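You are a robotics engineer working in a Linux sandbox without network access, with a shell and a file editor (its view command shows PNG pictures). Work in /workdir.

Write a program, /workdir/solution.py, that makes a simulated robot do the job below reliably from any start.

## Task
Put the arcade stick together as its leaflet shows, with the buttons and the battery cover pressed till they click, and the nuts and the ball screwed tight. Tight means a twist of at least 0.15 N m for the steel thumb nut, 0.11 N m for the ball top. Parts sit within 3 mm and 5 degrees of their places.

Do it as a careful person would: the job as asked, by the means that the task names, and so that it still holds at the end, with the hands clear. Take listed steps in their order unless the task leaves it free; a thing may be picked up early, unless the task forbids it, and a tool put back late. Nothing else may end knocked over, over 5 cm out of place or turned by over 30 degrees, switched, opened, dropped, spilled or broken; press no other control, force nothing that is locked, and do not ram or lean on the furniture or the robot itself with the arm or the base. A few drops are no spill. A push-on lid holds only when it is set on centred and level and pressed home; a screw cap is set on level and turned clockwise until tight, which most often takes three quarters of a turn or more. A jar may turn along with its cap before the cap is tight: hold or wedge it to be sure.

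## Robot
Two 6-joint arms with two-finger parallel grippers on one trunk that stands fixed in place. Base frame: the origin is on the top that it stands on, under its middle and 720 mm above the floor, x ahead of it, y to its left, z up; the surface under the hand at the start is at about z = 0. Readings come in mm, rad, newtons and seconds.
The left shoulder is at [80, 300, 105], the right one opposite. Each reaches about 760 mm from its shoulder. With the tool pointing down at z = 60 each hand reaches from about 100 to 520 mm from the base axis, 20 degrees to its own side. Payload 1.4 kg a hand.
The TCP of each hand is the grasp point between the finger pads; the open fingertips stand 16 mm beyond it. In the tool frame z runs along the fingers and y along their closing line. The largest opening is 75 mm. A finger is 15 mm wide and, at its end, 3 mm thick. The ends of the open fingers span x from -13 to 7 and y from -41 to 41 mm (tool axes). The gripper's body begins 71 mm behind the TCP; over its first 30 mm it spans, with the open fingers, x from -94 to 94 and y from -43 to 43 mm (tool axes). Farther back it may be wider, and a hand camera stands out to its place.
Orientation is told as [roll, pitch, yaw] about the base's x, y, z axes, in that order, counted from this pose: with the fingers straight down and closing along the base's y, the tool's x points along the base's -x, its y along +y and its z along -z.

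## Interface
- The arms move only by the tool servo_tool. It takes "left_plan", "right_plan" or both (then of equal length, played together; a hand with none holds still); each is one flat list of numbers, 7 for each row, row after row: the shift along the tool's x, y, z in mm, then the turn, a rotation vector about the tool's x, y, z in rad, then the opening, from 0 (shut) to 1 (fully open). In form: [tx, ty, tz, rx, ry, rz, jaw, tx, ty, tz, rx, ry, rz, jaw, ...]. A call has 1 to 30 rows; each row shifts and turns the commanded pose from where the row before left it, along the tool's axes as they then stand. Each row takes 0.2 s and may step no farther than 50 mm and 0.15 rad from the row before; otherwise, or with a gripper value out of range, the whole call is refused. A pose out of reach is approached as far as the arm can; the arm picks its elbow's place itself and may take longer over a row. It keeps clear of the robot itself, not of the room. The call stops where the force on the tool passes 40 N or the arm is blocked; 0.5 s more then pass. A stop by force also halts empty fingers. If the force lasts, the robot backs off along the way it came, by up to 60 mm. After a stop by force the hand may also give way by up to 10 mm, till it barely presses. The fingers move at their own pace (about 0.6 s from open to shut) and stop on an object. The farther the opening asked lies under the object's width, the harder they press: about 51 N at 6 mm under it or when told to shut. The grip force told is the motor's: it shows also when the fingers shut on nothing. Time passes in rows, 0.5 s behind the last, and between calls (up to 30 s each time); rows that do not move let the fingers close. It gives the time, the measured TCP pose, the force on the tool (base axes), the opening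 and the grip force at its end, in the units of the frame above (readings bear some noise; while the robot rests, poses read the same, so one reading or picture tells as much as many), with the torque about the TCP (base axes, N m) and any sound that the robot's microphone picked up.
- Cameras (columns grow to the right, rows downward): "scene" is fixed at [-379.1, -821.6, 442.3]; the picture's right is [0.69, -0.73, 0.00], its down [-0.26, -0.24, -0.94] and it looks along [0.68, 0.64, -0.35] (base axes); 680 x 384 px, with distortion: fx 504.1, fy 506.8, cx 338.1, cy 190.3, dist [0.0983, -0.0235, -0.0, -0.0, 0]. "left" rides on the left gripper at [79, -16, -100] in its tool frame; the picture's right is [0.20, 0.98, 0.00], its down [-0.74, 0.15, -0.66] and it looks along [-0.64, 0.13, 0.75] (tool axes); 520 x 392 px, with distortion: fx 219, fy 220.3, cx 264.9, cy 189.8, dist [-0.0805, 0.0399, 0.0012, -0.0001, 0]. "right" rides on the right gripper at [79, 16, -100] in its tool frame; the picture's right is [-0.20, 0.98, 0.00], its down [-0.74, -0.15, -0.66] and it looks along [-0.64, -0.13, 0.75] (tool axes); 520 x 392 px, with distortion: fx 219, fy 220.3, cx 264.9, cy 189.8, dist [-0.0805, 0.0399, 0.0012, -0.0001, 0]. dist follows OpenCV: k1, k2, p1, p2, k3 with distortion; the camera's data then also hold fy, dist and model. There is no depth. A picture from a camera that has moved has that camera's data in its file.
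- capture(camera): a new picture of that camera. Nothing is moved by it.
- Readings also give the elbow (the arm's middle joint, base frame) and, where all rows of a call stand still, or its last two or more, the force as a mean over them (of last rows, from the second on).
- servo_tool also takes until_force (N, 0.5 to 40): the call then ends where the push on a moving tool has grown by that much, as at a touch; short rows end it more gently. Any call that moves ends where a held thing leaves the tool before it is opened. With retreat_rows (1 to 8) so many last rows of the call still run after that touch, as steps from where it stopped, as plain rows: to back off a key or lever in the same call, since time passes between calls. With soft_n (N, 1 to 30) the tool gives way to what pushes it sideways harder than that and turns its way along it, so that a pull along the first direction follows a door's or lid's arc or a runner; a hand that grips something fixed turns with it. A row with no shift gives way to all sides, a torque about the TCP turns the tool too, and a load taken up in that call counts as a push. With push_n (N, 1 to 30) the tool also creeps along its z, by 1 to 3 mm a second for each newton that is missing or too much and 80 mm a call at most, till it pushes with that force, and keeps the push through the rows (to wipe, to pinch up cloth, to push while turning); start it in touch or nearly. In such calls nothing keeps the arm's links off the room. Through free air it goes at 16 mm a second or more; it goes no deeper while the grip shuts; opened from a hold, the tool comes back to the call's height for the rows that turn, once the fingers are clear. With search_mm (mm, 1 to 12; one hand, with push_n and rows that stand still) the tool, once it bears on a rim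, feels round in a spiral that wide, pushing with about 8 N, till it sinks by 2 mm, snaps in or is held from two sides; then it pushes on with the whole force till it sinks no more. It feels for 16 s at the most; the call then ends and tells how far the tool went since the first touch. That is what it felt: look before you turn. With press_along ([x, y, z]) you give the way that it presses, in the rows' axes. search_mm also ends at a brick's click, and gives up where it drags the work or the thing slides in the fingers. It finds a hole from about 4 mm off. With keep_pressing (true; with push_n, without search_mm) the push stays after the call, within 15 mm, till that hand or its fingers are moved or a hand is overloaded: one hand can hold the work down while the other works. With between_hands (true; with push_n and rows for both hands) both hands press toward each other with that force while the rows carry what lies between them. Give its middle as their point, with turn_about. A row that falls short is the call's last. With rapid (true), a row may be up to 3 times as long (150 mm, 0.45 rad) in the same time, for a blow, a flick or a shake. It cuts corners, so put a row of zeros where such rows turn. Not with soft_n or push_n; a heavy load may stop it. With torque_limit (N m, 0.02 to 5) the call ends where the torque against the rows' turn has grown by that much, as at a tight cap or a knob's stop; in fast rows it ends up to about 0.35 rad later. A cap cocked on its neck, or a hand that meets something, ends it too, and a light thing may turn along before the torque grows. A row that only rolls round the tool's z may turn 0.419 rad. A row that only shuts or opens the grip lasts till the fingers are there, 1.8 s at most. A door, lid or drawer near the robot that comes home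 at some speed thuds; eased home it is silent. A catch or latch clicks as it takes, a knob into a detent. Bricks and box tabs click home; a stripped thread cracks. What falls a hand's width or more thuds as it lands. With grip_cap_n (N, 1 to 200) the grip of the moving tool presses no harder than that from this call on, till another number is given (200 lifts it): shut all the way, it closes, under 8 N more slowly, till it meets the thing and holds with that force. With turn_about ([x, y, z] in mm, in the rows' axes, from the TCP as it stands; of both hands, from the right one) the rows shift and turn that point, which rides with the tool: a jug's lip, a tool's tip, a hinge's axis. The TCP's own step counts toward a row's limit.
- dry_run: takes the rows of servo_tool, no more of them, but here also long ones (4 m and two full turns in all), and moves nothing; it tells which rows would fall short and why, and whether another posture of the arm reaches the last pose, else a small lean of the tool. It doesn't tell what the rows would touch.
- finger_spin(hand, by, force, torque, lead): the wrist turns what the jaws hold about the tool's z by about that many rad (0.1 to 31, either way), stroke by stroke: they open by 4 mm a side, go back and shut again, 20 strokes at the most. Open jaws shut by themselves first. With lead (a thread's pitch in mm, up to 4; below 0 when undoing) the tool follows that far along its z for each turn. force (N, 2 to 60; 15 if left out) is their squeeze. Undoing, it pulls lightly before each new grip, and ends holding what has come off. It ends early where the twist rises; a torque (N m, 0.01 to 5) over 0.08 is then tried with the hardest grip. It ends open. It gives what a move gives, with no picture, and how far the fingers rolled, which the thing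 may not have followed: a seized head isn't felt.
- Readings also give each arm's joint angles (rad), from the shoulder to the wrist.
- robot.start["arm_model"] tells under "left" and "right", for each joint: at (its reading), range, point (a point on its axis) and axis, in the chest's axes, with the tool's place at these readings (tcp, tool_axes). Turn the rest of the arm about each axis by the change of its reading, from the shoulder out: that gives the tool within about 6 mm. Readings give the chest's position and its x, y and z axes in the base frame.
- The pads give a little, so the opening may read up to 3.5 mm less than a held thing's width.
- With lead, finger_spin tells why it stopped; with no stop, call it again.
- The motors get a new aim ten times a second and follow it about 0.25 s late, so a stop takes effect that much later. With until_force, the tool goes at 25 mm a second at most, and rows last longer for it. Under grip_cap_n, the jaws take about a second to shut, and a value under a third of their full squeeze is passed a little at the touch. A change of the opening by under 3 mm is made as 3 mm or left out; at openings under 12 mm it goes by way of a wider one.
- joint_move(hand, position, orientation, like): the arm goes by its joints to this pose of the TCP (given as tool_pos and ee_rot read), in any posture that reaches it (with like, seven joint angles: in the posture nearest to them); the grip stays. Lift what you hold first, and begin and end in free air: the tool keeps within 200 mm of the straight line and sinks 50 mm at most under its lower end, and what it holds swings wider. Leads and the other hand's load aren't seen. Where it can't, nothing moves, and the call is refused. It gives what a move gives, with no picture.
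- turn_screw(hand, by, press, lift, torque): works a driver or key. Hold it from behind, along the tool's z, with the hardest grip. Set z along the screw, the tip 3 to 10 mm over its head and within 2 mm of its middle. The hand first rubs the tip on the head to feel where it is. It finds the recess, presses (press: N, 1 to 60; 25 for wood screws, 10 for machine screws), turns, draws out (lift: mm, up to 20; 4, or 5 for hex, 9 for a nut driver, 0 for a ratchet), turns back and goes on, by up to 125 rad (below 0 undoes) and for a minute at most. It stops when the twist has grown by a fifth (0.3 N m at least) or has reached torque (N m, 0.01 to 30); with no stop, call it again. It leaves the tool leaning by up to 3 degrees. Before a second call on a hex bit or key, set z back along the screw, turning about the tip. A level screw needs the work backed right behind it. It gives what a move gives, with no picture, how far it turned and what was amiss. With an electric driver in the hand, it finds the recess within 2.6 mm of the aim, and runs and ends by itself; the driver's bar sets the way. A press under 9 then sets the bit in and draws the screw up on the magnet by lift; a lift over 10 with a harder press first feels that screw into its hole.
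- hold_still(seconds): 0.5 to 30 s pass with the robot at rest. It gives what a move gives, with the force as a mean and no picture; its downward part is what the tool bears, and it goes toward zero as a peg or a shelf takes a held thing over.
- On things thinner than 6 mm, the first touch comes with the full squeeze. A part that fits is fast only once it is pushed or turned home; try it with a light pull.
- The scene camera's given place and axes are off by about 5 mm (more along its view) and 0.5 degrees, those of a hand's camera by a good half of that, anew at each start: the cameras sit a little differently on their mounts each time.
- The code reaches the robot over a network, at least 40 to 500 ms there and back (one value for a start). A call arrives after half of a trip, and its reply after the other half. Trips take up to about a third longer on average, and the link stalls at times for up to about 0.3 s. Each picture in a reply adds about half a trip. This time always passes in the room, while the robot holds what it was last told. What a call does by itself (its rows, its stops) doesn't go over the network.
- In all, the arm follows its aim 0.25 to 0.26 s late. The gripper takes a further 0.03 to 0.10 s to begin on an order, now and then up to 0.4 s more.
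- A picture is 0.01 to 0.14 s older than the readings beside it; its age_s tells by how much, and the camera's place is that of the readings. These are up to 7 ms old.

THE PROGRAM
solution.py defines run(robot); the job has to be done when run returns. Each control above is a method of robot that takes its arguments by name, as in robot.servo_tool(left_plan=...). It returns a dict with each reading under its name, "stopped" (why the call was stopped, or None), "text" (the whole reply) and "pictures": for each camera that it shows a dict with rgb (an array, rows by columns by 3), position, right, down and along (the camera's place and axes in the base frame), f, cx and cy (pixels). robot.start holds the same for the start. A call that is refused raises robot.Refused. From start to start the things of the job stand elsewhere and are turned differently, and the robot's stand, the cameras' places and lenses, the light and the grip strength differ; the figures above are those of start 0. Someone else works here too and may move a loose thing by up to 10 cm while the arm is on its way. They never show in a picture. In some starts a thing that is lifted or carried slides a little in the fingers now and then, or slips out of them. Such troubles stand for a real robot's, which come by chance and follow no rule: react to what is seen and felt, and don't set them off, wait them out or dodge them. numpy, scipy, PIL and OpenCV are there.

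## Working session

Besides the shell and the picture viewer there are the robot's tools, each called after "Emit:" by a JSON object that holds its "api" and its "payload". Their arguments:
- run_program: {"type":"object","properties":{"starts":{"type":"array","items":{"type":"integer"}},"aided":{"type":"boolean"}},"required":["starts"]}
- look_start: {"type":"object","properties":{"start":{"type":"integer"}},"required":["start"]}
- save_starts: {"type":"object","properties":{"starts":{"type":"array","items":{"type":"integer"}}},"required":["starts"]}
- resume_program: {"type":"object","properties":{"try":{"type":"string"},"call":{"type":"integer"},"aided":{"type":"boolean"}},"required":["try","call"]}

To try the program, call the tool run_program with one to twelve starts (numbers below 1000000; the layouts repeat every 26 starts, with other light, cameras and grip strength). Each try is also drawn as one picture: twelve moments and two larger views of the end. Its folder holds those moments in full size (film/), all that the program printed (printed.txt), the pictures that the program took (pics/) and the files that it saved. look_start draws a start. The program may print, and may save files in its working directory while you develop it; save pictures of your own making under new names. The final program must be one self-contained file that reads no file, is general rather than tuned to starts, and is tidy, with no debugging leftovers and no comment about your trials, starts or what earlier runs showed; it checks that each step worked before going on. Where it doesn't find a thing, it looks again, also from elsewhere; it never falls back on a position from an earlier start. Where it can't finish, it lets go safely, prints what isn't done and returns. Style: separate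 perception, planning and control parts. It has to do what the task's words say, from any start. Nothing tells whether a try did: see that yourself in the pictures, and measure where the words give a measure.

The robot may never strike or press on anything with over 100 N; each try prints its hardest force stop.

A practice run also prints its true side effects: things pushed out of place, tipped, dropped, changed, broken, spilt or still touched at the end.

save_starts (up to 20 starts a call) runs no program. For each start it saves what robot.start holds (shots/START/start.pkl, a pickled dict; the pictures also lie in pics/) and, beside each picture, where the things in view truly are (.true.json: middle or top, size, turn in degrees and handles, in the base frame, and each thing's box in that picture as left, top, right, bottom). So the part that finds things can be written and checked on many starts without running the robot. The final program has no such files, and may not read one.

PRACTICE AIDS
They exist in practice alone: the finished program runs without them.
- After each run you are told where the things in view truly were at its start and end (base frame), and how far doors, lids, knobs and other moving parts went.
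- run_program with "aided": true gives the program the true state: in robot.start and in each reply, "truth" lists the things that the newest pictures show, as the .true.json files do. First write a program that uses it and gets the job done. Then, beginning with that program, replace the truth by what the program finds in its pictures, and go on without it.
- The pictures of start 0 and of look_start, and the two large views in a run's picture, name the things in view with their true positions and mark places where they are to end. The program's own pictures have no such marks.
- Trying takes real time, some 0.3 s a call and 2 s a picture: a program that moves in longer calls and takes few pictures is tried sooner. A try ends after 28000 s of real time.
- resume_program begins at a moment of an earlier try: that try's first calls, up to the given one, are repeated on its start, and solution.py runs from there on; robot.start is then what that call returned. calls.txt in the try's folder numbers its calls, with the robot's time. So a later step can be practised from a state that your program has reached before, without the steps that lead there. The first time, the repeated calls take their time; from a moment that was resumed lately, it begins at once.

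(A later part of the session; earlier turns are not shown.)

```bash
cd /workdir; cat src/00_head.py src/10_geometry.py src/20_kit.py
```

```text
"""Assemble the arcade stick with the right arm, in the order of its leaflet.

Lengths are in mm and angles in rad. A pose is a 4 x 4 matrix. The world frame is
the base frame, levelled so that z = 0 is the table. The file has five parts:
geometry, the kit, perception, planning and control, and the job that uses them.
"""
from collections import Counter
from contextlib import suppress
from dataclasses import dataclass
from functools import cache, cached_property, lru_cache
from itertools import islice, product

import cv2
import numpy as np
from scipy.ndimage import gaussian_filter1d
from scipy.optimize import least_squares
from scipy.spatial import ConvexHull
from scipy.spatial.transform import Rotation

DEG = np.pi / 180


class Trouble(Exception):
    """A step did not work out."""


class Lost(Trouble):
    """A part is neither in the hand nor standing on the table."""


# ======================================================================== geometry

def shift(x=0.0, y=0.0, z=0.0):
    pose = np.eye(4)
    pose[:3, 3] = x, y, z
    return pose


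def turn(axis, angle):
    """Turn about x, y or z (0, 1, 2); an array of angles gives a stack of poses."""
    cos, sin = np.cos(angle), np.sin(angle)
    i, j = (axis + 1) % 3, (axis + 2) % 3
    pose = np.zeros(np.shape(angle) + (4, 4)) + np.eye(4)
    pose[..., i, i] = pose[..., j, j] = cos
    pose[..., j, i], pose[..., i, j] = sin, -sin
    return pose


def nudge(step):
    """Pose of six numbers: a shift, then a rotation vector."""
    pose = shift(*step[:3])
    pose[:3, :3] = Rotation.from_rotvec(step[3:]).as_matrix()
    return pose


def step_of(pose):
    """The six numbers of a pose, or of each pose in a stack."""
    return np.concatenate([pose[..., :3, 3], Rotation.from_matrix(pose[..., :3, :3]).as_rotvec()], -1)


def inverse(pose):
    return np.linalg.inv(pose)


def carry(pose, points):
    return np.asarray(points, float) @ pose[:3, :3].T + pose[:3, 3]


def upright(x, y, z, yaw=0.0):
    return shift(x, y, z) @ turn(2, yaw)


def yaw_of(pose):
    return np.arctan2(pose[1, 0] - pose[0, 1], pose[0, 0] + pose[1, 1])


def tilt_of(pose):
    return np.arccos(np.clip(pose[2, 2], -1, 1))


def apart(pose, other):
    """The distance of two poses as seen from above."""
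    return np.linalg.norm(pose[:2, 3] - other[:2, 3])


def wrap(angle, period=2 * np.pi):
    return (angle + period / 2) % period - period / 2


def cross_matrix(v):
    return np.array([[0, -v[2], v[1]], [v[2], 0, -v[0]], [-v[1], v[0], 0]])


def adjoint(pose):
    """Maps a small step in the pose's own frame to the same motion in its parent's."""
    rot = pose[:3, :3]
    return np.block([[rot, cross_matrix(pose[:3, 3]) @ rot], [np.zeros((3, 3)), rot]])


def spread(mm, degrees):
    """Covariance of a step from its deviations (one number or three of each kind)."""
    return np.diag(np.r_[np.ones(3) * mm, np.ones(3) * degrees * DEG] ** 2)


def jacobian(function, at, delta=1e-5):
    base = function(at)
    return np.stack([(function(at + delta * e) - base) / delta for e in np.eye(len(at))], -1)


FINGERS_DOWN = np.diag([-1.0, 1.0, -1.0, 1.0])
ARM_FOOT = np.array([60.0, -300.0, 105.0])
FOOT_PLATE = np.array([45.0, 100.0])    # half its length and width
SHOULDER_OUT, UPPER_ARM, FOREARM, WRIST_DROP = 20.0, 264.0, (245.0, 60.0), 74.0
WRIST_TO_TCP = np.array([44.0, 0.0, 166.25])
JOINT_LOW = np.array([-2.583, -1.536, 0.035, -1.536, 0.035, -2.059])
JOINT_HIGH = np.array([3.019, 2.059, 3.054, 1.536, 3.107, 2.059])


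def arm_frames(joints):
    """Frames of the shoulder, the elbow, the two wrist joints and the tool."""
    q = np.moveaxis(np.asarray(joints), -1, 0)
    shoulder = shift(*ARM_FOOT) @ turn(2, q[0]) @ shift(SHOULDER_OUT) @ turn(1, q[1])
    elbow = shoulder @ shift(z=UPPER_ARM) @ turn(1, q[2] - np.pi / 2)
    pitch = elbow @ shift(FOREARM[0], 0, FOREARM[1]) @ turn(1, q[3] - np.pi / 2)
    wrist = pitch @ shift(z=-WRIST_DROP)
    tool = wrist @ turn(0, np.pi / 2 - q[4]) @ turn(2, -q[5]) @ FINGERS_DOWN @ shift(*WRIST_TO_TCP)
    return shoulder, elbow, pitch, wrist, tool


def tool_at(joints):
    return arm_frames(joints)[-1]


def joints_for(tool):
    """Elbow-up joint angles for a tool pose (or a stack); NaN where it is out of reach."""
    wrist = tool[..., :3, 3] - tool[..., :3, :3] @ WRIST_TO_TCP - ARM_FOOT
    swing = np.arctan2(wrist[..., 1], wrist[..., 0])
    m = turn(2, -swing) @ tool @ FINGERS_DOWN
    pitch = np.arctan2(m[..., 0, 2], m[..., 2, 2])
    side = -np.arcsin(np.clip(m[..., 1, 2], -1, 1))
    roll = np.arctan2(m[..., 1, 0], m[..., 1, 1])
    out = np.hypot(wrist[..., 0], wrist[..., 1]) - SHOULDER_OUT + WRIST_DROP * np.sin(pitch)
    up = wrist[..., 2] + WRIST_DROP * np.cos(pitch)
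    forearm = np.hypot(*FOREARM)
    cos = (out ** 2 + up ** 2 - UPPER_ARM ** 2 - forearm ** 2) / (2 * UPPER_ARM * forearm)
    bend = np.arccos(np.where(np.abs(cos) < 1, cos, np.nan))
    shoulder = np.arctan2(out, up) - np.arctan2(forearm * np.sin(bend), UPPER_ARM + forearm * np.cos(bend))
    elbow = bend + np.arctan2(FOREARM[1], FOREARM[0])
    return np.stack([swing, shoulder, elbow, pitch + np.pi - shoulder - elbow, np.pi / 2 - side, -roll], -1)


def joint_room(joints):
    """How far the nearest joint is from its limit; negative where the pose is out of reach."""
    return np.nan_to_num(np.minimum(joints - JOINT_LOW, JOINT_HIGH - joints).min(-1), nan=-1.0)


def all_round(count):
    """Directions spread evenly over the sphere."""
    up, swing = np.linspace(1, -1, count), np.arange(count) * np.pi * (3 - np.sqrt(5))
    return np.c_[np.sqrt(1 - up ** 2)[:, None] * np.c_[np.cos(swing), np.sin(swing)], up]


class Piece:
    """A convex solid, or a flat mark, given by its corner points.

    Its outline may not show at all, or may blend into the other pieces of the same thing.
    It has that thing's paint, unless it is dark."""

    def __init__(self, points, outlined=True, blends=False, dark=False):
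        self.points = np.asarray(points, float)
        self.outlined, self.blends, self.dark = outlined, blends, dark
        self.flat = np.ptp(self.points[:, 2]) < 1e-6
        self.centre = self.points.mean(0)
        self.radius = np.linalg.norm(self.points - self.centre, axis=1).max()
        if not self.flat:
            self.planes = np.unique(ConvexHull(self.points).equations.round(6), axis=0)

    def hides(self, eye, points, margin):
        """Which points cannot be seen from the eye, with the piece grown by the margin."""
        hidden = np.zeros(len(points), bool)
        if self.flat:
            return hidden
        rays, middle = points - eye, self.centre - eye
        aside = middle @ middle - (rays @ middle) ** 2 / np.einsum("ij,ij->i", rays, rays)
        near = aside < (self.radius + 2 * abs(margin)) ** 2
        if near.any():
            rate = self.planes[:, :3] @ rays[near].T + 1e-12
            cross = (margin - self.planes[:, :3] @ eye - self.planes[:, 3])[:, None] / rate
            enter, leave = np.where(rate < 0, cross, -np.inf).max(0), np.where(rate > 0, cross, np.inf).min(0)
            hidden[near] = (enter < leave) & (enter < 1) & (leave > 0)
        return hidden

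    def distance(self, points):
        """A lower bound of each point's distance from the piece; negative inside."""
        return (self.planes[:, :3] @ points.T + self.planes[:, 3:]).max(0)

    @cached_property
    def skin(self):
        """Points all over the piece's surface."""
        ways = all_round(int(20 + 4 * self.radius)) * np.ptp(self.points, axis=0)
        room = -self.planes[:, :3] @ self.centre - self.planes[:, 3]
        return self.centre + ways / (ways @ self.planes[:, :3].T / room).max(1)[:, None]

    @cached_property
    def lid(self):
        """Points on the piece's top, a few mm apart."""
        top = self.points[:, 2].max()
        rim = self.points[self.points[:, 2] > top - 0.35 * np.ptp(self.points[:, 2])]
        low, high = rim.min(0), rim.max(0)
        grid = np.stack(np.meshgrid(*(np.linspace(low[i], high[i], int((high[i] - low[i]) / 6) + 2) for i in (0, 1)),
                                    top - 0.01), -1).reshape(-1, 3)
        return np.vstack([rim[::1 + len(rim) // 40], grid[self.distance(grid) < 0.5]])


def lathe(profile, at=(0.0, 0.0), sides=48, **looks):
    """A piece turned about a vertical axis, from (radius, height) pairs."""
    angles = np.arange(sides) * 2 * np.pi / sides
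    return Piece([(at[0] + r * np.cos(a), at[1] + r * np.sin(a), z) for r, z in profile for a in angles], **looks)


def block(half_x, half_y, heights, at=(0.0, 0.0), corner=0.0, **looks):
    """A box, or with one height a flat rectangle, whose upright edges may be rounded."""
    arc = np.linspace(0, np.pi / 2, 5 if corner else 1)
    return Piece([(at[0] + sx * (half_x - corner + corner * np.cos(a)),
                   at[1] + sy * (half_y - corner + corner * np.sin(a)), z)
                  for z in heights for sx in (-1, 1) for sy in (-1, 1) for a in arc], **looks)


# ========================================================================= the kit
# The case's frame lies in the middle of its top: x to the player's right, y away from them.
# A part's frame lies in the middle of its foot.

CASE_TOP = 46.0
CASE_HALF = (134.7, 87.8)
RINGS = {"green": (100, 8), "yellow": (52, 10), "red": (4, 2),
         "purple": (96, -46), "orange": (48, -44), "blue": (0, -52)}
SMALL_HOLES = ((62, 63), (106, 63))
BAY, WELL = (-14, 59), (-88, -8)
STUDS = ((-88, -52), (-88, 36))
STUD_TOP = 19.0

CASE_BODY = block(*CASE_HALF, (-CASE_TOP, 0), outlined=False)
CASE_STUDS = [lathe([(3, 0), (3, STUD_TOP)], at, outlined=False, sides=12) for at in STUDS]
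CASE_MARKS = [block(*CASE_HALF, (0,)), block(27.55, 15.45, (0,), BAY), block(22.75, 22.75, (0,), WELL),
              *(lathe([(radius, 0)], at) for at in RINGS.values() for radius in (20.7, 15.2)),
              *(lathe([(11.6, 0)], at) for at in SMALL_HOLES)]

# A paint is a hue and its leeway in degrees, and ranges of saturation and brightness, under a warm white light.
WHITE_LIGHT = np.array([1.06, 1.0, 0.88])
PAINTS = {"red": (3, 10, (0.45, 1), (0.12, 1)), "orange": (24, 6.5, (0.78, 1), (0.38, 1)),
          "yellow": (53, 7.5, (0.7, 1), (0.3, 1)), "green": (115, 28, (0.35, 1), (0.15, 1)),
          "blue": (210, 16, (0.38, 1), (0.25, 1)), "purple": (285, 30, (0.28, 1), (0.18, 1)),
          "teal": (171, 16, (0.35, 1), (0.15, 1)), "white": (0, 180, (0, 0.34), (0.48, 1)),
          "steel": (0, 180, (0, 0.42), (0.3, 1)), "grey": (0, 180, (0, 0.36), (0.17, 0.75)),
          "black": (0, 180, (0, 0.5), (0, 0.45)), "wood": (37, 9, (0.42, 0.92), (0.13, 1))}


@dataclass(eq=False)
class Kind:
    """What a sort of part looks like, and where the fingers take it."""
    name: str
    pieces: list
    paint: str
    face: Piece             # a flat patch that shows the paint from wherever it is seen
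    grip_widths: tuple      # across its y, and for a box also across its x
    grip_height: float      # of the pads' hold, above the foot
    grip_depth: float       # how far the fingertips reach beyond that hold
    waist: float            # the height at which it is taken when it has fallen over
    period: float = 0.0     # the turn after which it looks the same; 0 if it is round

    def __post_init__(self):
        self.solids = [piece for piece in self.pieces if not piece.flat]
        self.corners = np.vstack([piece.points for piece in self.solids])
        self.height = self.corners[:, 2].max()
        self.radius = np.hypot(*self.corners[:, :2].T).max()
        self.rise = self.height - self.grip_height + self.grip_depth    # how far it reaches up between the fingers

    def resting(self, turned):
        """Its pose when so turned, with its middle over the origin and its lowest point level with that."""
        pose = turned @ shift(z=-self.height / 2)
        return shift(z=-carry(pose, self.corners)[:, 2].min()) @ pose

    def skew(self, grasp):
        """How far a box is from lying square between the fingers, for a pose of the tool in its frame."""
        angle = abs(wrap(np.arctan2(grasp[0, 1], grasp[1, 1]), np.pi / 2))
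        return angle if len(self.grip_widths) > 1 and angle > 10 * DEG else 0.0

    def width(self, grasp):
        """Between the fingers."""
        skew = self.skew(grasp)
        return self.grip_widths[0 if abs(grasp[1, 1]) > 0.7 else -1] / np.cos(skew) + 14 * np.tan(skew)

    def opening(self, grasp):
        """That the fingers come down with."""
        return min(self.width(grasp) + 12, FULL_OPENING)

    def leeway(self, grasp):
        """How far from its middle a box can be taken, as a shift in its frame."""
        across = int(abs(grasp[1, 1]) > 0.7)
        length, width = self.grip_widths[across], self.grip_widths[1 - across]
        return np.eye(2)[1 - across] * max(0.0, (length - width * np.tan(self.skew(grasp))) / 2 - 6)

    def awkward(self, grasp):
        """Whether a grip is askew, far off the middle, or leans so far that the camera cannot place the part."""
        return (self.skew(grasp) > 0 or np.hypot(*carry(grasp, [0, 0, FINGER_TIP])[:2]) > 8
                or tilt_of(grasp @ FINGERS_DOWN) > 20 * DEG)


def button(colour, radius):
    pieces = [lathe([(radius - 3.2, 0), (radius - 3.2, 16)], outlined=False, dark=True),
              lathe([(radius, 16), (radius, 19)]),
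              lathe([(radius - 4, 19), (radius - 4, 27), (radius - 5, 28)], blends=True)]
    return Kind(f"{colour} button", pieces, colour, lathe([(radius - 1, 22)]), (2 * radius - 8,), 25.5, 3.5, 17)


BUTTONS = {"white": button("white", 14), **{colour: button(colour, 17) for colour in RINGS}}
BATTERY = Kind("battery pack", [block(27, 15, (0, 32)), block(12.8, 5.5, (32,))],
               "teal", block(27, 15, (24,)), (30, 54), 29, 3.5, 18, np.pi)
COVER = Kind("battery cover", [block(30.8, 18.8, (0.5, 13.7), corner=2), block(27.6, 15.6, (0.5,))],
             "grey", block(30.7, 19, (11,)), (38, 61.4), 8.5, 5.5, 7, np.pi)
JOYSTICK = Kind("joystick unit",
                [block(22, 22, (0, 22), dark=True), block(25.9, 58, (22, 29.8)), block(25.9, 58, (29.8,)),
                 lathe([(4.5, 29.8), (4.5, 66.8)], sides=16), lathe([(3, 66.8), (3, 75.3)], sides=16),
                 lathe([(3.4, 29.8)], (0, 44), sides=16), lathe([(3.4, 29.8)], (0, -44), sides=16)],
                "steel", block(25.9, 58, (29.8,)), (9,), 52, 12, 52, np.pi)
NUT = Kind("thumb nut", [lathe([(11.5, 0), (11.5, 9)]), lathe([(11.5, 9)]), lathe([(2.9, 9)], sides=16)],
           "steel", lathe([(11.5, 9)]), (23,), 5, 3.5, 4.5)
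SLEEVE = Kind("shaft sleeve", [lathe([(8.7, 0), (8.7, 32.6)]), lathe([(5.1, 32.6)])], "red", lathe([(8.7, 16)]),
              (17.4,), 23, 9, 19)
WASHER = Kind("dust washer", [lathe([(20.7, 0), (20.7, 3)]), lathe([(13.5, 3), (13.5, 10.8)], blends=True),
                              lathe([(9.6, 10.8)])], "black", lathe([(21, 4)]), (26.5,), 8.2, 3, 3)
BALL = Kind("ball top", [lathe([(17 * np.cos(a), 15 + 17 * np.sin(a)) for a in np.linspace(-1.08, 1.5, 14)], sides=32),
                         lathe([(3.2, 0)], sides=16)],
            "red", lathe([(17, 15)]), (34,), 15, 8, 15)


@dataclass(eq=False)
class Step:
    """One part's way into the case. Heights are those of its foot above the case's top."""
    kind: Kind
    place: tuple
    entry: float            # where it first can meet anything
    inside: float           # it cannot get so low unless it has found its way in
    seat: float
    clicks: bool = False
    turns: float = 0.0      # the length of its thread


LEAFLET = [Step(BATTERY, BAY, 0, -5, -24), Step(COVER, BAY, 9, 5.5, 0, clicks=True),
           *(Step(BUTTONS["white"], at, 0, -5, -16, clicks=True) for at in SMALL_HOLES),
           *(Step(BUTTONS[colour], at, 0, -5, -16, clicks=True) for colour, at in RINGS.items()),
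           Step(JOYSTICK, WELL, 0, -8, -22),
           *(Step(NUT, at, STUD_TOP, 15.5, 8, turns=6) for at in STUDS),
           Step(SLEEVE, WELL, 54, 40, 8), Step(WASHER, WELL, 41, 35, 8), Step(BALL, WELL, 54, 50.5, 44, turns=3)]

# A finger's cross sections: z, near and far x, and the inner and outer y at each of the two.
FINGER_SECTIONS = ((11.75, 6.4, -5.6, 0.0, 0.0, 2.4, 1.8), (-16.3, 7.8, -28.2, 0.2, 0.35, 6.4, 3.0),
                   (-52.0, 8.0, -61.3, 3.0, 5.6, 21.1, 18.0), (-71.0, 8.0, -94.0, 3.0, 5.6, 22.0, 22.0))
FINGER_TIP, FULL_OPENING = 13.3, 75.0
HAND_BODY = block(52, 50, (-101, -70), (-42, 0), outlined=False)
CAMERA_MOUNT = block(45, 20, (-125, -84), (50, 12))
WRIST = lathe([(60, -210), (60, -101)], (-44, 0), sides=12)


def finger(side, width=0.0):
    corners = [[(x, side * (width / 2 + y), z) for x, y in ((near, inner), (near, outer), (far, inner_far),
                                                            (far, outer_far))]
               for z, near, far, inner, inner_far, outer, outer_far in FINGER_SECTIONS]
    return [Piece(corners[i] + corners[i + 1], outlined=i < 2) for i in range(len(corners) - 1)]


FINGERS = {side: finger(side) for side in (-1, 1)}


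def hand_pieces(width):
    """The hand's pieces and their poses in the tool's frame."""
    return [(HAND_BODY, np.eye(4))] + [(piece, shift(y=side * width / 2))
                                       for side, pieces in FINGERS.items() for piece in pieces]
```

```bash
cd /workdir; cat src/30_outline.py src/32_calibration.py
```

```text
# ====================================================================== perception

@dataclass
class Fit:
    pose: np.ndarray            # of the thing, in the camera's frame
    information: np.ndarray     # what the edges alone say about a step of that pose
    measured: np.ndarray        # the step to where the edges alone would put it
    seen: int                   # outline points in view
    support: float              # the share of them that lie on an edge


def white_balance(data):
    """Gains for red, green and blue that take a camera's colour cast off the grey and white things in a picture."""
    colours = cv2.GaussianBlur(np.float32(data["rgb"]), (0, 0), 2).reshape(-1, 3) / WHITE_LIGHT
    grey = colours[(np.ptp(colours, axis=1) < 0.3 * colours.max(1)) & (colours.max(1) < 245)].mean(0)
    return np.float32(grey[1] / grey)


class Picture:
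    """One picture with its lens, and the fitting of known outlines to its edges."""
    CAP = 9.0

    def __init__(self, data, gains):
        self.rgb, self.gains = np.asarray(data["rgb"]), gains
        self.size = np.array(self.rgb.shape[1::-1])
        self.focal = np.array([data["f"], data.get("fy", data["f"])], float)
        self.middle = np.array([data["cx"], data["cy"]], float)
        self.dist = np.array(data.get("dist", np.zeros(5)), float)

    @cached_property
    def _paint_bits(self):
        smooth = np.minimum(cv2.GaussianBlur(self.rgb * self.gains / 255, (0, 0), 0.7), 1)
        h, s, v = cv2.split(cv2.cvtColor(smooth, cv2.COLOR_RGB2HSV))
        return sum(np.uint16(1 << i) * ((180 - np.abs(np.abs(h - hue) - 180) <= leeway)
                                        & (s >= saturation[0]) & (s <= saturation[1])
                                        & (v >= brightness[0]) & (v <= brightness[1] + 1e-3))
                   for i, (hue, leeway, saturation, brightness) in enumerate(PAINTS.values()))

    def painted(self, paint):
        """Which pixels show a paint: 255 where they do, else 0."""
        return np.uint8(255) * (self._paint_bits & (1 << list(PAINTS).index(paint)) > 0)

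    @lru_cache(maxsize=4)
    def _edge_maps(self):
        """The picture as brightness and two colour contrasts, and their slopes by column and by row."""
        red, green, blue = cv2.split(self.rgb.astype(np.float32))
        channels = cv2.merge([(red + green + blue) / 3, red - green, (red + green) / 2 - blue])
        smooth = cv2.GaussianBlur(channels, (0, 0), 0.8)
        return channels, [cv2.Sobel(smooth, cv2.CV_32F, dx, 1 - dx) / 8 for dx in (1, 0)]

    def pixels(self, points):
        """Where points of the camera's frame show."""
        depth = np.maximum(points[..., 2], 1.0)
        x, y = points[..., 0] / depth, points[..., 1] / depth
        k1, k2, p1, p2, k3 = self.dist
        r2 = np.minimum(x * x + y * y, 4.0)
        gain = 1 + r2 * (k1 + r2 * (k2 + r2 * k3))
        bent = np.stack([x * gain + 2 * p1 * x * y + p2 * (r2 + 2 * x * x),
                         y * gain + p1 * (r2 + 2 * y * y) + 2 * p2 * x * y], -1)
        return bent * self.focal + self.middle

    def rays(self, pixels):
        plain = (np.asarray(pixels, float).reshape(-1, 1, 2) - self.middle) / self.focal
        stop = (cv2.TERM_CRITERIA_COUNT, 20, 0)
        flat = cv2.undistortPointsIter(plain, np.eye(3), self.dist, None, None, stop).reshape(-1, 2)
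        return np.c_[flat, np.ones(len(flat))]

    def shows(self, pixels, border=4):
        return ((pixels >= border) & (pixels <= self.size - 1 - border)).all(-1)

    @staticmethod
    def sample(image, pixels, how=cv2.INTER_LINEAR):
        pixels = np.ascontiguousarray(pixels, np.float32)
        return cv2.remap(image, pixels, None, how, borderMode=cv2.BORDER_REPLICATE)

    def _rim(self, piece, pose):
        """Points on the piece's outline that are in the picture, about 2.5 pixels apart, and the way it runs."""
        seen = carry(pose, piece.points)
        flat = piece.points[:, :2] if piece.flat else 100 * seen[:, :2] / np.maximum(seen[:, 2:], 5.0)
        corners = piece.points[cv2.convexHull(flat.astype(np.float32), returnPoints=False).ravel()]
        sides = np.roll(corners, -1, 0) - corners
        lengths = np.linalg.norm(sides, axis=1) + 1e-9
        ends = np.cumsum(lengths)
        marks = np.arange(0.1, ends[-1], 0.25 + ends[-1] / 2500)
        i = np.searchsorted(ends, marks)
        ways = sides[i] / lengths[i, None]
        points = corners[i] + (marks - ends[i] + lengths[i])[:, None] * ways
        seen = carry(pose, points)
        pixels = self.pixels(seen)
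        shown = self.shows(pixels) & (seen[:, 2] > 15)
        run = np.cumsum(shown * np.minimum(np.linalg.norm(pixels - np.roll(pixels, 1, 0), axis=1), 2.5))
        chosen = np.diff(run // np.clip(2.5, run[-1] / 260, run[-1] / 12 + 1e-3), prepend=0) > 0
        return points[chosen], ways[chosen]

    def outline(self, pieces, pose, blockers=(), keep=None):
        """The visible outline points in the thing's frame, their pixels and outward normals.

        Blockers are (piece, its pose in the camera's frame, margin)."""
        eye = inverse(pose)[:3, 3]
        points, ways = [], []
        for piece in pieces:
            if piece.outlined:
                rim, way = self._rim(piece, pose)
                free = np.ones(len(rim), bool) if keep is None else keep(rim)
                for other in pieces:
                    if other is not piece:
                        free &= ~other.hides(eye, 2 * rim - eye if piece.blends else rim, -0.15)
                points.append(rim[free])
                ways.append(way[free])
        points, ways = np.vstack(points), np.vstack(ways)
        seen = carry(pose, points)
        free = ~self.hidden(seen, blockers)
        points, ways, seen = points[free], ways[free], seen[free]
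        pixels = self.pixels(seen)
        tangent = self.pixels(carry(pose, points + 0.05 * ways)) - pixels
        tangent /= np.linalg.norm(tangent, axis=1)[:, None] + 1e-12
        return points, pixels, tangent[:, ::-1] * [1, -1]

    @staticmethod
    def hidden(points, blockers):
        hidden = np.zeros(len(points), bool)
        for piece, pose, margin in blockers:
            back = inverse(pose)
            hidden |= piece.hides(back[:3, 3], carry(back, points), margin)
        return hidden

    def edge_strength(self, pixels, normals):
        """Capped contrast across an outline; pixels may hold several trial outlines."""
        by_x, by_y = (self.sample(slope, pixels) for slope in self._edge_maps()[1])
        across = np.linalg.norm(by_x * normals[..., :1] + by_y * normals[..., 1:], axis=-1)
        along = np.linalg.norm(by_y * normals[..., :1] - by_x * normals[..., 1:], axis=-1)
        return np.clip(across - 0.5 * along, 0, self.CAP).mean(-1) / self.CAP

    def _best_slide(self, pixels, normals, reach):
        """The shift in the picture that lays an outline best on edges."""
        steps = np.arange(-np.ceil(reach), np.ceil(reach) + 1)
        slides = np.stack(np.meshgrid(steps, steps), -1).reshape(-1, 2)
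        few = slice(None, None, max(1, len(pixels) // 120))
        score = self.edge_strength(pixels[few] + slides[:, None], normals[few])
        return slides[np.argmax(score * (1 - 0.15 * (slides ** 2).sum(1) / reach ** 2))]

    def _edge_offsets(self, pixels, normals, reach):
        """How far the nearest clear edge lies along each normal, and its contrast."""
        steps = np.arange(-reach - 2, reach + 2.01, 0.25)
        line = pixels[:, None] + steps[:, None] * normals[:, None]
        aside = normals[:, None, ::-1] * [1, -1]
        profile = sum(self.sample(self._edge_maps()[0], line + k * aside, cv2.INTER_CUBIC) for k in (-1, 0, 1)) / 3
        slope = 4 * np.linalg.norm(gaussian_filter1d(profile, 2.2, axis=1, order=1), axis=2)
        peak = (slope[:, 1:-1] >= slope[:, :-2]) & (slope[:, 1:-1] > slope[:, 2:]) & (np.abs(steps[1:-1]) <= reach)
        merit = peak * np.sqrt(slope[:, 1:-1]) * np.exp(-0.5 * (steps[1:-1] / reach) ** 2)
        row, best = np.arange(len(pixels)), merit.argmax(1) + 1
        before, top, after = (slope[row, best + k] for k in (-1, 0, 1))
        offset = steps[best] + 0.125 * (before - after) / np.minimum(before - 2 * top + after, -1e-6)
        return np.clip(offset, -reach, reach), top * peak.any(1)

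    def fit(self, pieces, pose, covariance, blockers=(), reach=3.0, keep=None):
        """Moves a thing's pose, as far as its covariance allows, till its outline lies on edges."""
        prior, guess = np.linalg.inv(covariance), pose
        stages = ([None] if reach > 3 else []) + [3.0, 2.0, 1.5, 1.5]
        for window in stages:
            points, pixels, normals = self.outline(pieces, pose, blockers, keep)
            if len(points) < 10:
                return Fit(guess, np.zeros((6, 6)), np.zeros(6), len(points), 0.0)
            if window is None:
                offsets, trust = normals @ self._best_slide(pixels, normals, reach), np.ones(len(points))
            else:
                offsets, contrast = self._edge_offsets(pixels, normals, window)
                trust = np.clip((contrast - 2.0) / 8.0, 0, 1)
            rates = jacobian(lambda s: (self.pixels(carry(pose @ nudge(s), points)) * normals).sum(1), np.zeros(6))
            strayed, step = step_of(inverse(guess) @ pose), np.zeros(6)
            noise = 0.6 * max(1.0, np.sqrt(len(points) / 60))
            for width in (2.0, 1.0, 0.5, 0.5) if window else (50.0,):
                weight = trust / (1 + ((offsets - rates @ step) / (width * (window or 2.0) / 2)) ** 2) / noise ** 2
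                information, pull = rates.T @ (weight[:, None] * rates), rates.T @ (weight * offsets)
                step = np.linalg.solve(information + prior, pull - prior @ strayed)
            pose = pose @ nudge(step)
        measured = np.linalg.solve(information + 1e-4 * prior, pull - information @ step)
        on_edge = (np.abs(offsets - rates @ step) < 0.8) & (trust > 0.1)
        return Fit(pose, information, measured, len(points), on_edge.mean())


@dataclass
class Stance:
    """The arm as it reads: joint angles, which way each was last driven, and the opening."""
    joints: np.ndarray
    drive: np.ndarray
    width: float


@dataclass
class Shot:
    """A picture, and how the arm stood and what it held when it was taken."""
    picture: Picture
    stance: Stance
    held: object = None


class Calibration:
    """Learns, from views of the case, where the hand and its camera truly are.

    The unknowns are the joints' zero offsets, their sag and play, the camera's seat on the
    hand, the height and lean of the stand, and each place where the case has stood."""
    OFFSET, SAG, PLAY, SEAT, STAND = slice(0, 6), slice(6, 9), slice(9, 15), slice(15, 21), slice(21, 24)
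    MEAN = np.r_[np.zeros(6), np.array([0.5, 0.15, 0.95, -0.15, -0.03, 0, -0.03, -0.1, -0.05]) * DEG, np.zeros(9)]
    DEVIATION = np.r_[np.array([0.6, 0.6, 0.6, 3, 3, 3, 0.3, 0.2, 0.3, 0.04, 0.02, 0.02, 0.03, 0.04, 0.03]) * DEG,
                      np.full(3, 3.0), np.full(3, 0.35 * DEG), 4.0, 0.7 * DEG, 0.7 * DEG]
    TOOL_NOISE = spread(0.3, 0.1)

    def __init__(self, nominal_seat):
        self.nominal_seat = nominal_seat
        self.values, self.mean, self.deviation = self.MEAN.copy(), self.MEAN.copy(), self.DEVIATION.copy()
        self.covariance = np.diag(self.deviation ** 2)
        self.views, self.finger_views = [], []

    @property
    def knows_case(self):
        return len(self.values) > len(self.MEAN)

    def _pick(self, values):
        return self.values if values is None else values

    def _stand(self, values):
        height, roll, pitch = values[self.STAND]
        return shift(*ARM_FOOT) @ shift(z=height) @ turn(0, roll) @ turn(1, pitch) @ shift(*-ARM_FOOT)

    def _joint_errors(self, joints, values):
        *links, tool = arm_frames(joints)
        load = (tool @ shift(-30, 0, -130))[..., :2, 3]
        outward = np.stack([np.cos(joints[..., 0]), np.sin(joints[..., 0])], -1)
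        errors = np.zeros_like(joints) + values[self.OFFSET]
        for i, link in enumerate(links[:3]):
            errors[..., i + 1] += values[self.SAG][i] * ((load - link[..., :2, 3]) * outward).sum(-1) / 300
        return errors

    def tool(self, joints, drive=0.0, values=None):
        """The true pose of the tool for joint readings."""
        values = self._pick(values)
        return self._stand(values) @ tool_at(joints + self._joint_errors(joints, values) + drive * values[self.PLAY])

    def joints(self, tool):
        """The joint readings that put the tool truly at a pose."""
        true = joints_for(inverse(self._stand(self.values)) @ tool)
        return true - self._joint_errors(true - self.values[self.OFFSET], self.values)

    def seat(self, values=None):
        """The camera's pose in the tool's frame."""
        return nudge(self._pick(values)[self.SEAT]) @ self.nominal_seat

    def camera(self, stance, values=None):
        return self.tool(stance.joints, stance.drive, values) @ self.seat(values)

    def case(self, values=None, first=-3):
        x, y, yaw = self._pick(values)[first:][:3]
        return upright(x, y, CASE_TOP, yaw)

    def _in_view(self, stance, place):
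        def seen(values):
            return inverse(self.camera(stance, values)) @ place(values)
        pose = seen(self.values)
        rates = jacobian(lambda values: step_of(inverse(pose) @ seen(values)), self.values)
        return pose, rates @ self.covariance @ rates.T + self._noise(pose)

    def case_in_view(self, stance):
        """The case's pose in the camera's frame, and the covariance of a step of it."""
        return self._in_view(stance, self.case)

    def view_noise(self, stance, pose):
        """The covariance with which a pose of the world is known in the camera's frame."""
        return self._in_view(stance, lambda values: pose)[1]

    def _noise(self, case_seen):
        to_case = adjoint(inverse(self.seat() @ case_seen))
        return to_case @ self.TOOL_NOISE @ to_case.T

    def add_case_place(self, pose):
        """The case is seen for the first time, or has been moved."""
        place = [pose[0, 3], pose[1, 3], yaw_of(pose)]
        self.values, self.mean = np.r_[self.values, place], np.r_[self.mean, place]
        self.deviation = np.r_[self.deviation, 40.0, 40.0, 0.3]
        self.solve()

    @staticmethod
    def _whitener(information, noise):
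        weights, axes = np.linalg.eigh(np.linalg.solve(np.eye(6) + information @ noise, information))
        return np.sqrt(np.maximum(weights, 0))[:, None] * axes.T

    def add_view(self, stance, fit):
        pose = fit.pose @ nudge(fit.measured)
        self.views.append((stance.joints, stance.drive, inverse(pose),
                           self._whitener(fit.information, self._noise(pose)), len(self.values) - 3))
        self.solve()

    def add_finger_view(self, fit):
        pose = fit.pose @ nudge(fit.measured)
        self.finger_views.append((inverse(pose), self._whitener(fit.information, spread(0.15, 0.1))))
        self.solve()

    def _misfits(self, values):
        misfits = [whiten @ step_of(back @ inverse(self.seat(values))) for back, whiten in self.finger_views]
        if self.views:
            joints, drives, backs, whiteners, firsts = (np.array(column) for column in zip(*self.views))
            cases = {first: self.case(values, first) for first in set(firsts)}
            seen = inverse(self.tool(joints, drives, values) @ self.seat(values)) @ [cases[i] for i in firsts]
            misfits += list((whiteners @ step_of(backs @ seen)[..., None])[..., 0])
        return np.reshape(misfits, (-1, 6))

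    def solve(self):
        for _ in range(3):
            misfits = self._misfits(self.values)
            weight = np.repeat(1 / (1 + (misfits ** 2).sum(1) / 30), 6)
            rates = jacobian(self._misfits, self.values).reshape(-1, len(self.values))
            self.covariance = np.linalg.inv(rates.T @ (weight[:, None] * rates) + np.diag(self.deviation ** -2.0))
            step = self.covariance @ (rates.T @ (weight * misfits.ravel())
                                      + (self.values - self.mean) / self.deviation ** 2)
            self.values = self.values - step
            if np.abs(step / self.deviation).max() < 0.05:
                break


def pose_of(position, rotation):
    pose = shift(*position)
    pose[:3, :3] = rotation.as_matrix()
    return pose


def read_tool(reply):
    return pose_of(reply["right_tool_pos"], Rotation.from_euler("xyz", reply["right_ee_rot"])) @ FINGERS_DOWN


def read_camera(data):
    return pose_of(data["position"], Rotation.from_matrix(np.array([data["right"], data["down"], data["along"]]).T))


def read_joints(reply):
    """The joint angles, sharpened by the reading of the tool's pose."""
    joints = np.delete(np.array(reply["right_joint angles"], float), 2)
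    back, scale = inverse(read_tool(reply)), np.r_[np.full(3, 0.1), np.full(3, 5e-4)]

    def misfit(q):
        return np.r_[step_of(back @ tool_at(q)) / scale, (q - joints) / 5e-4]
    return joints - np.linalg.lstsq(jacobian(misfit, joints), misfit(joints), rcond=None)[0]
```

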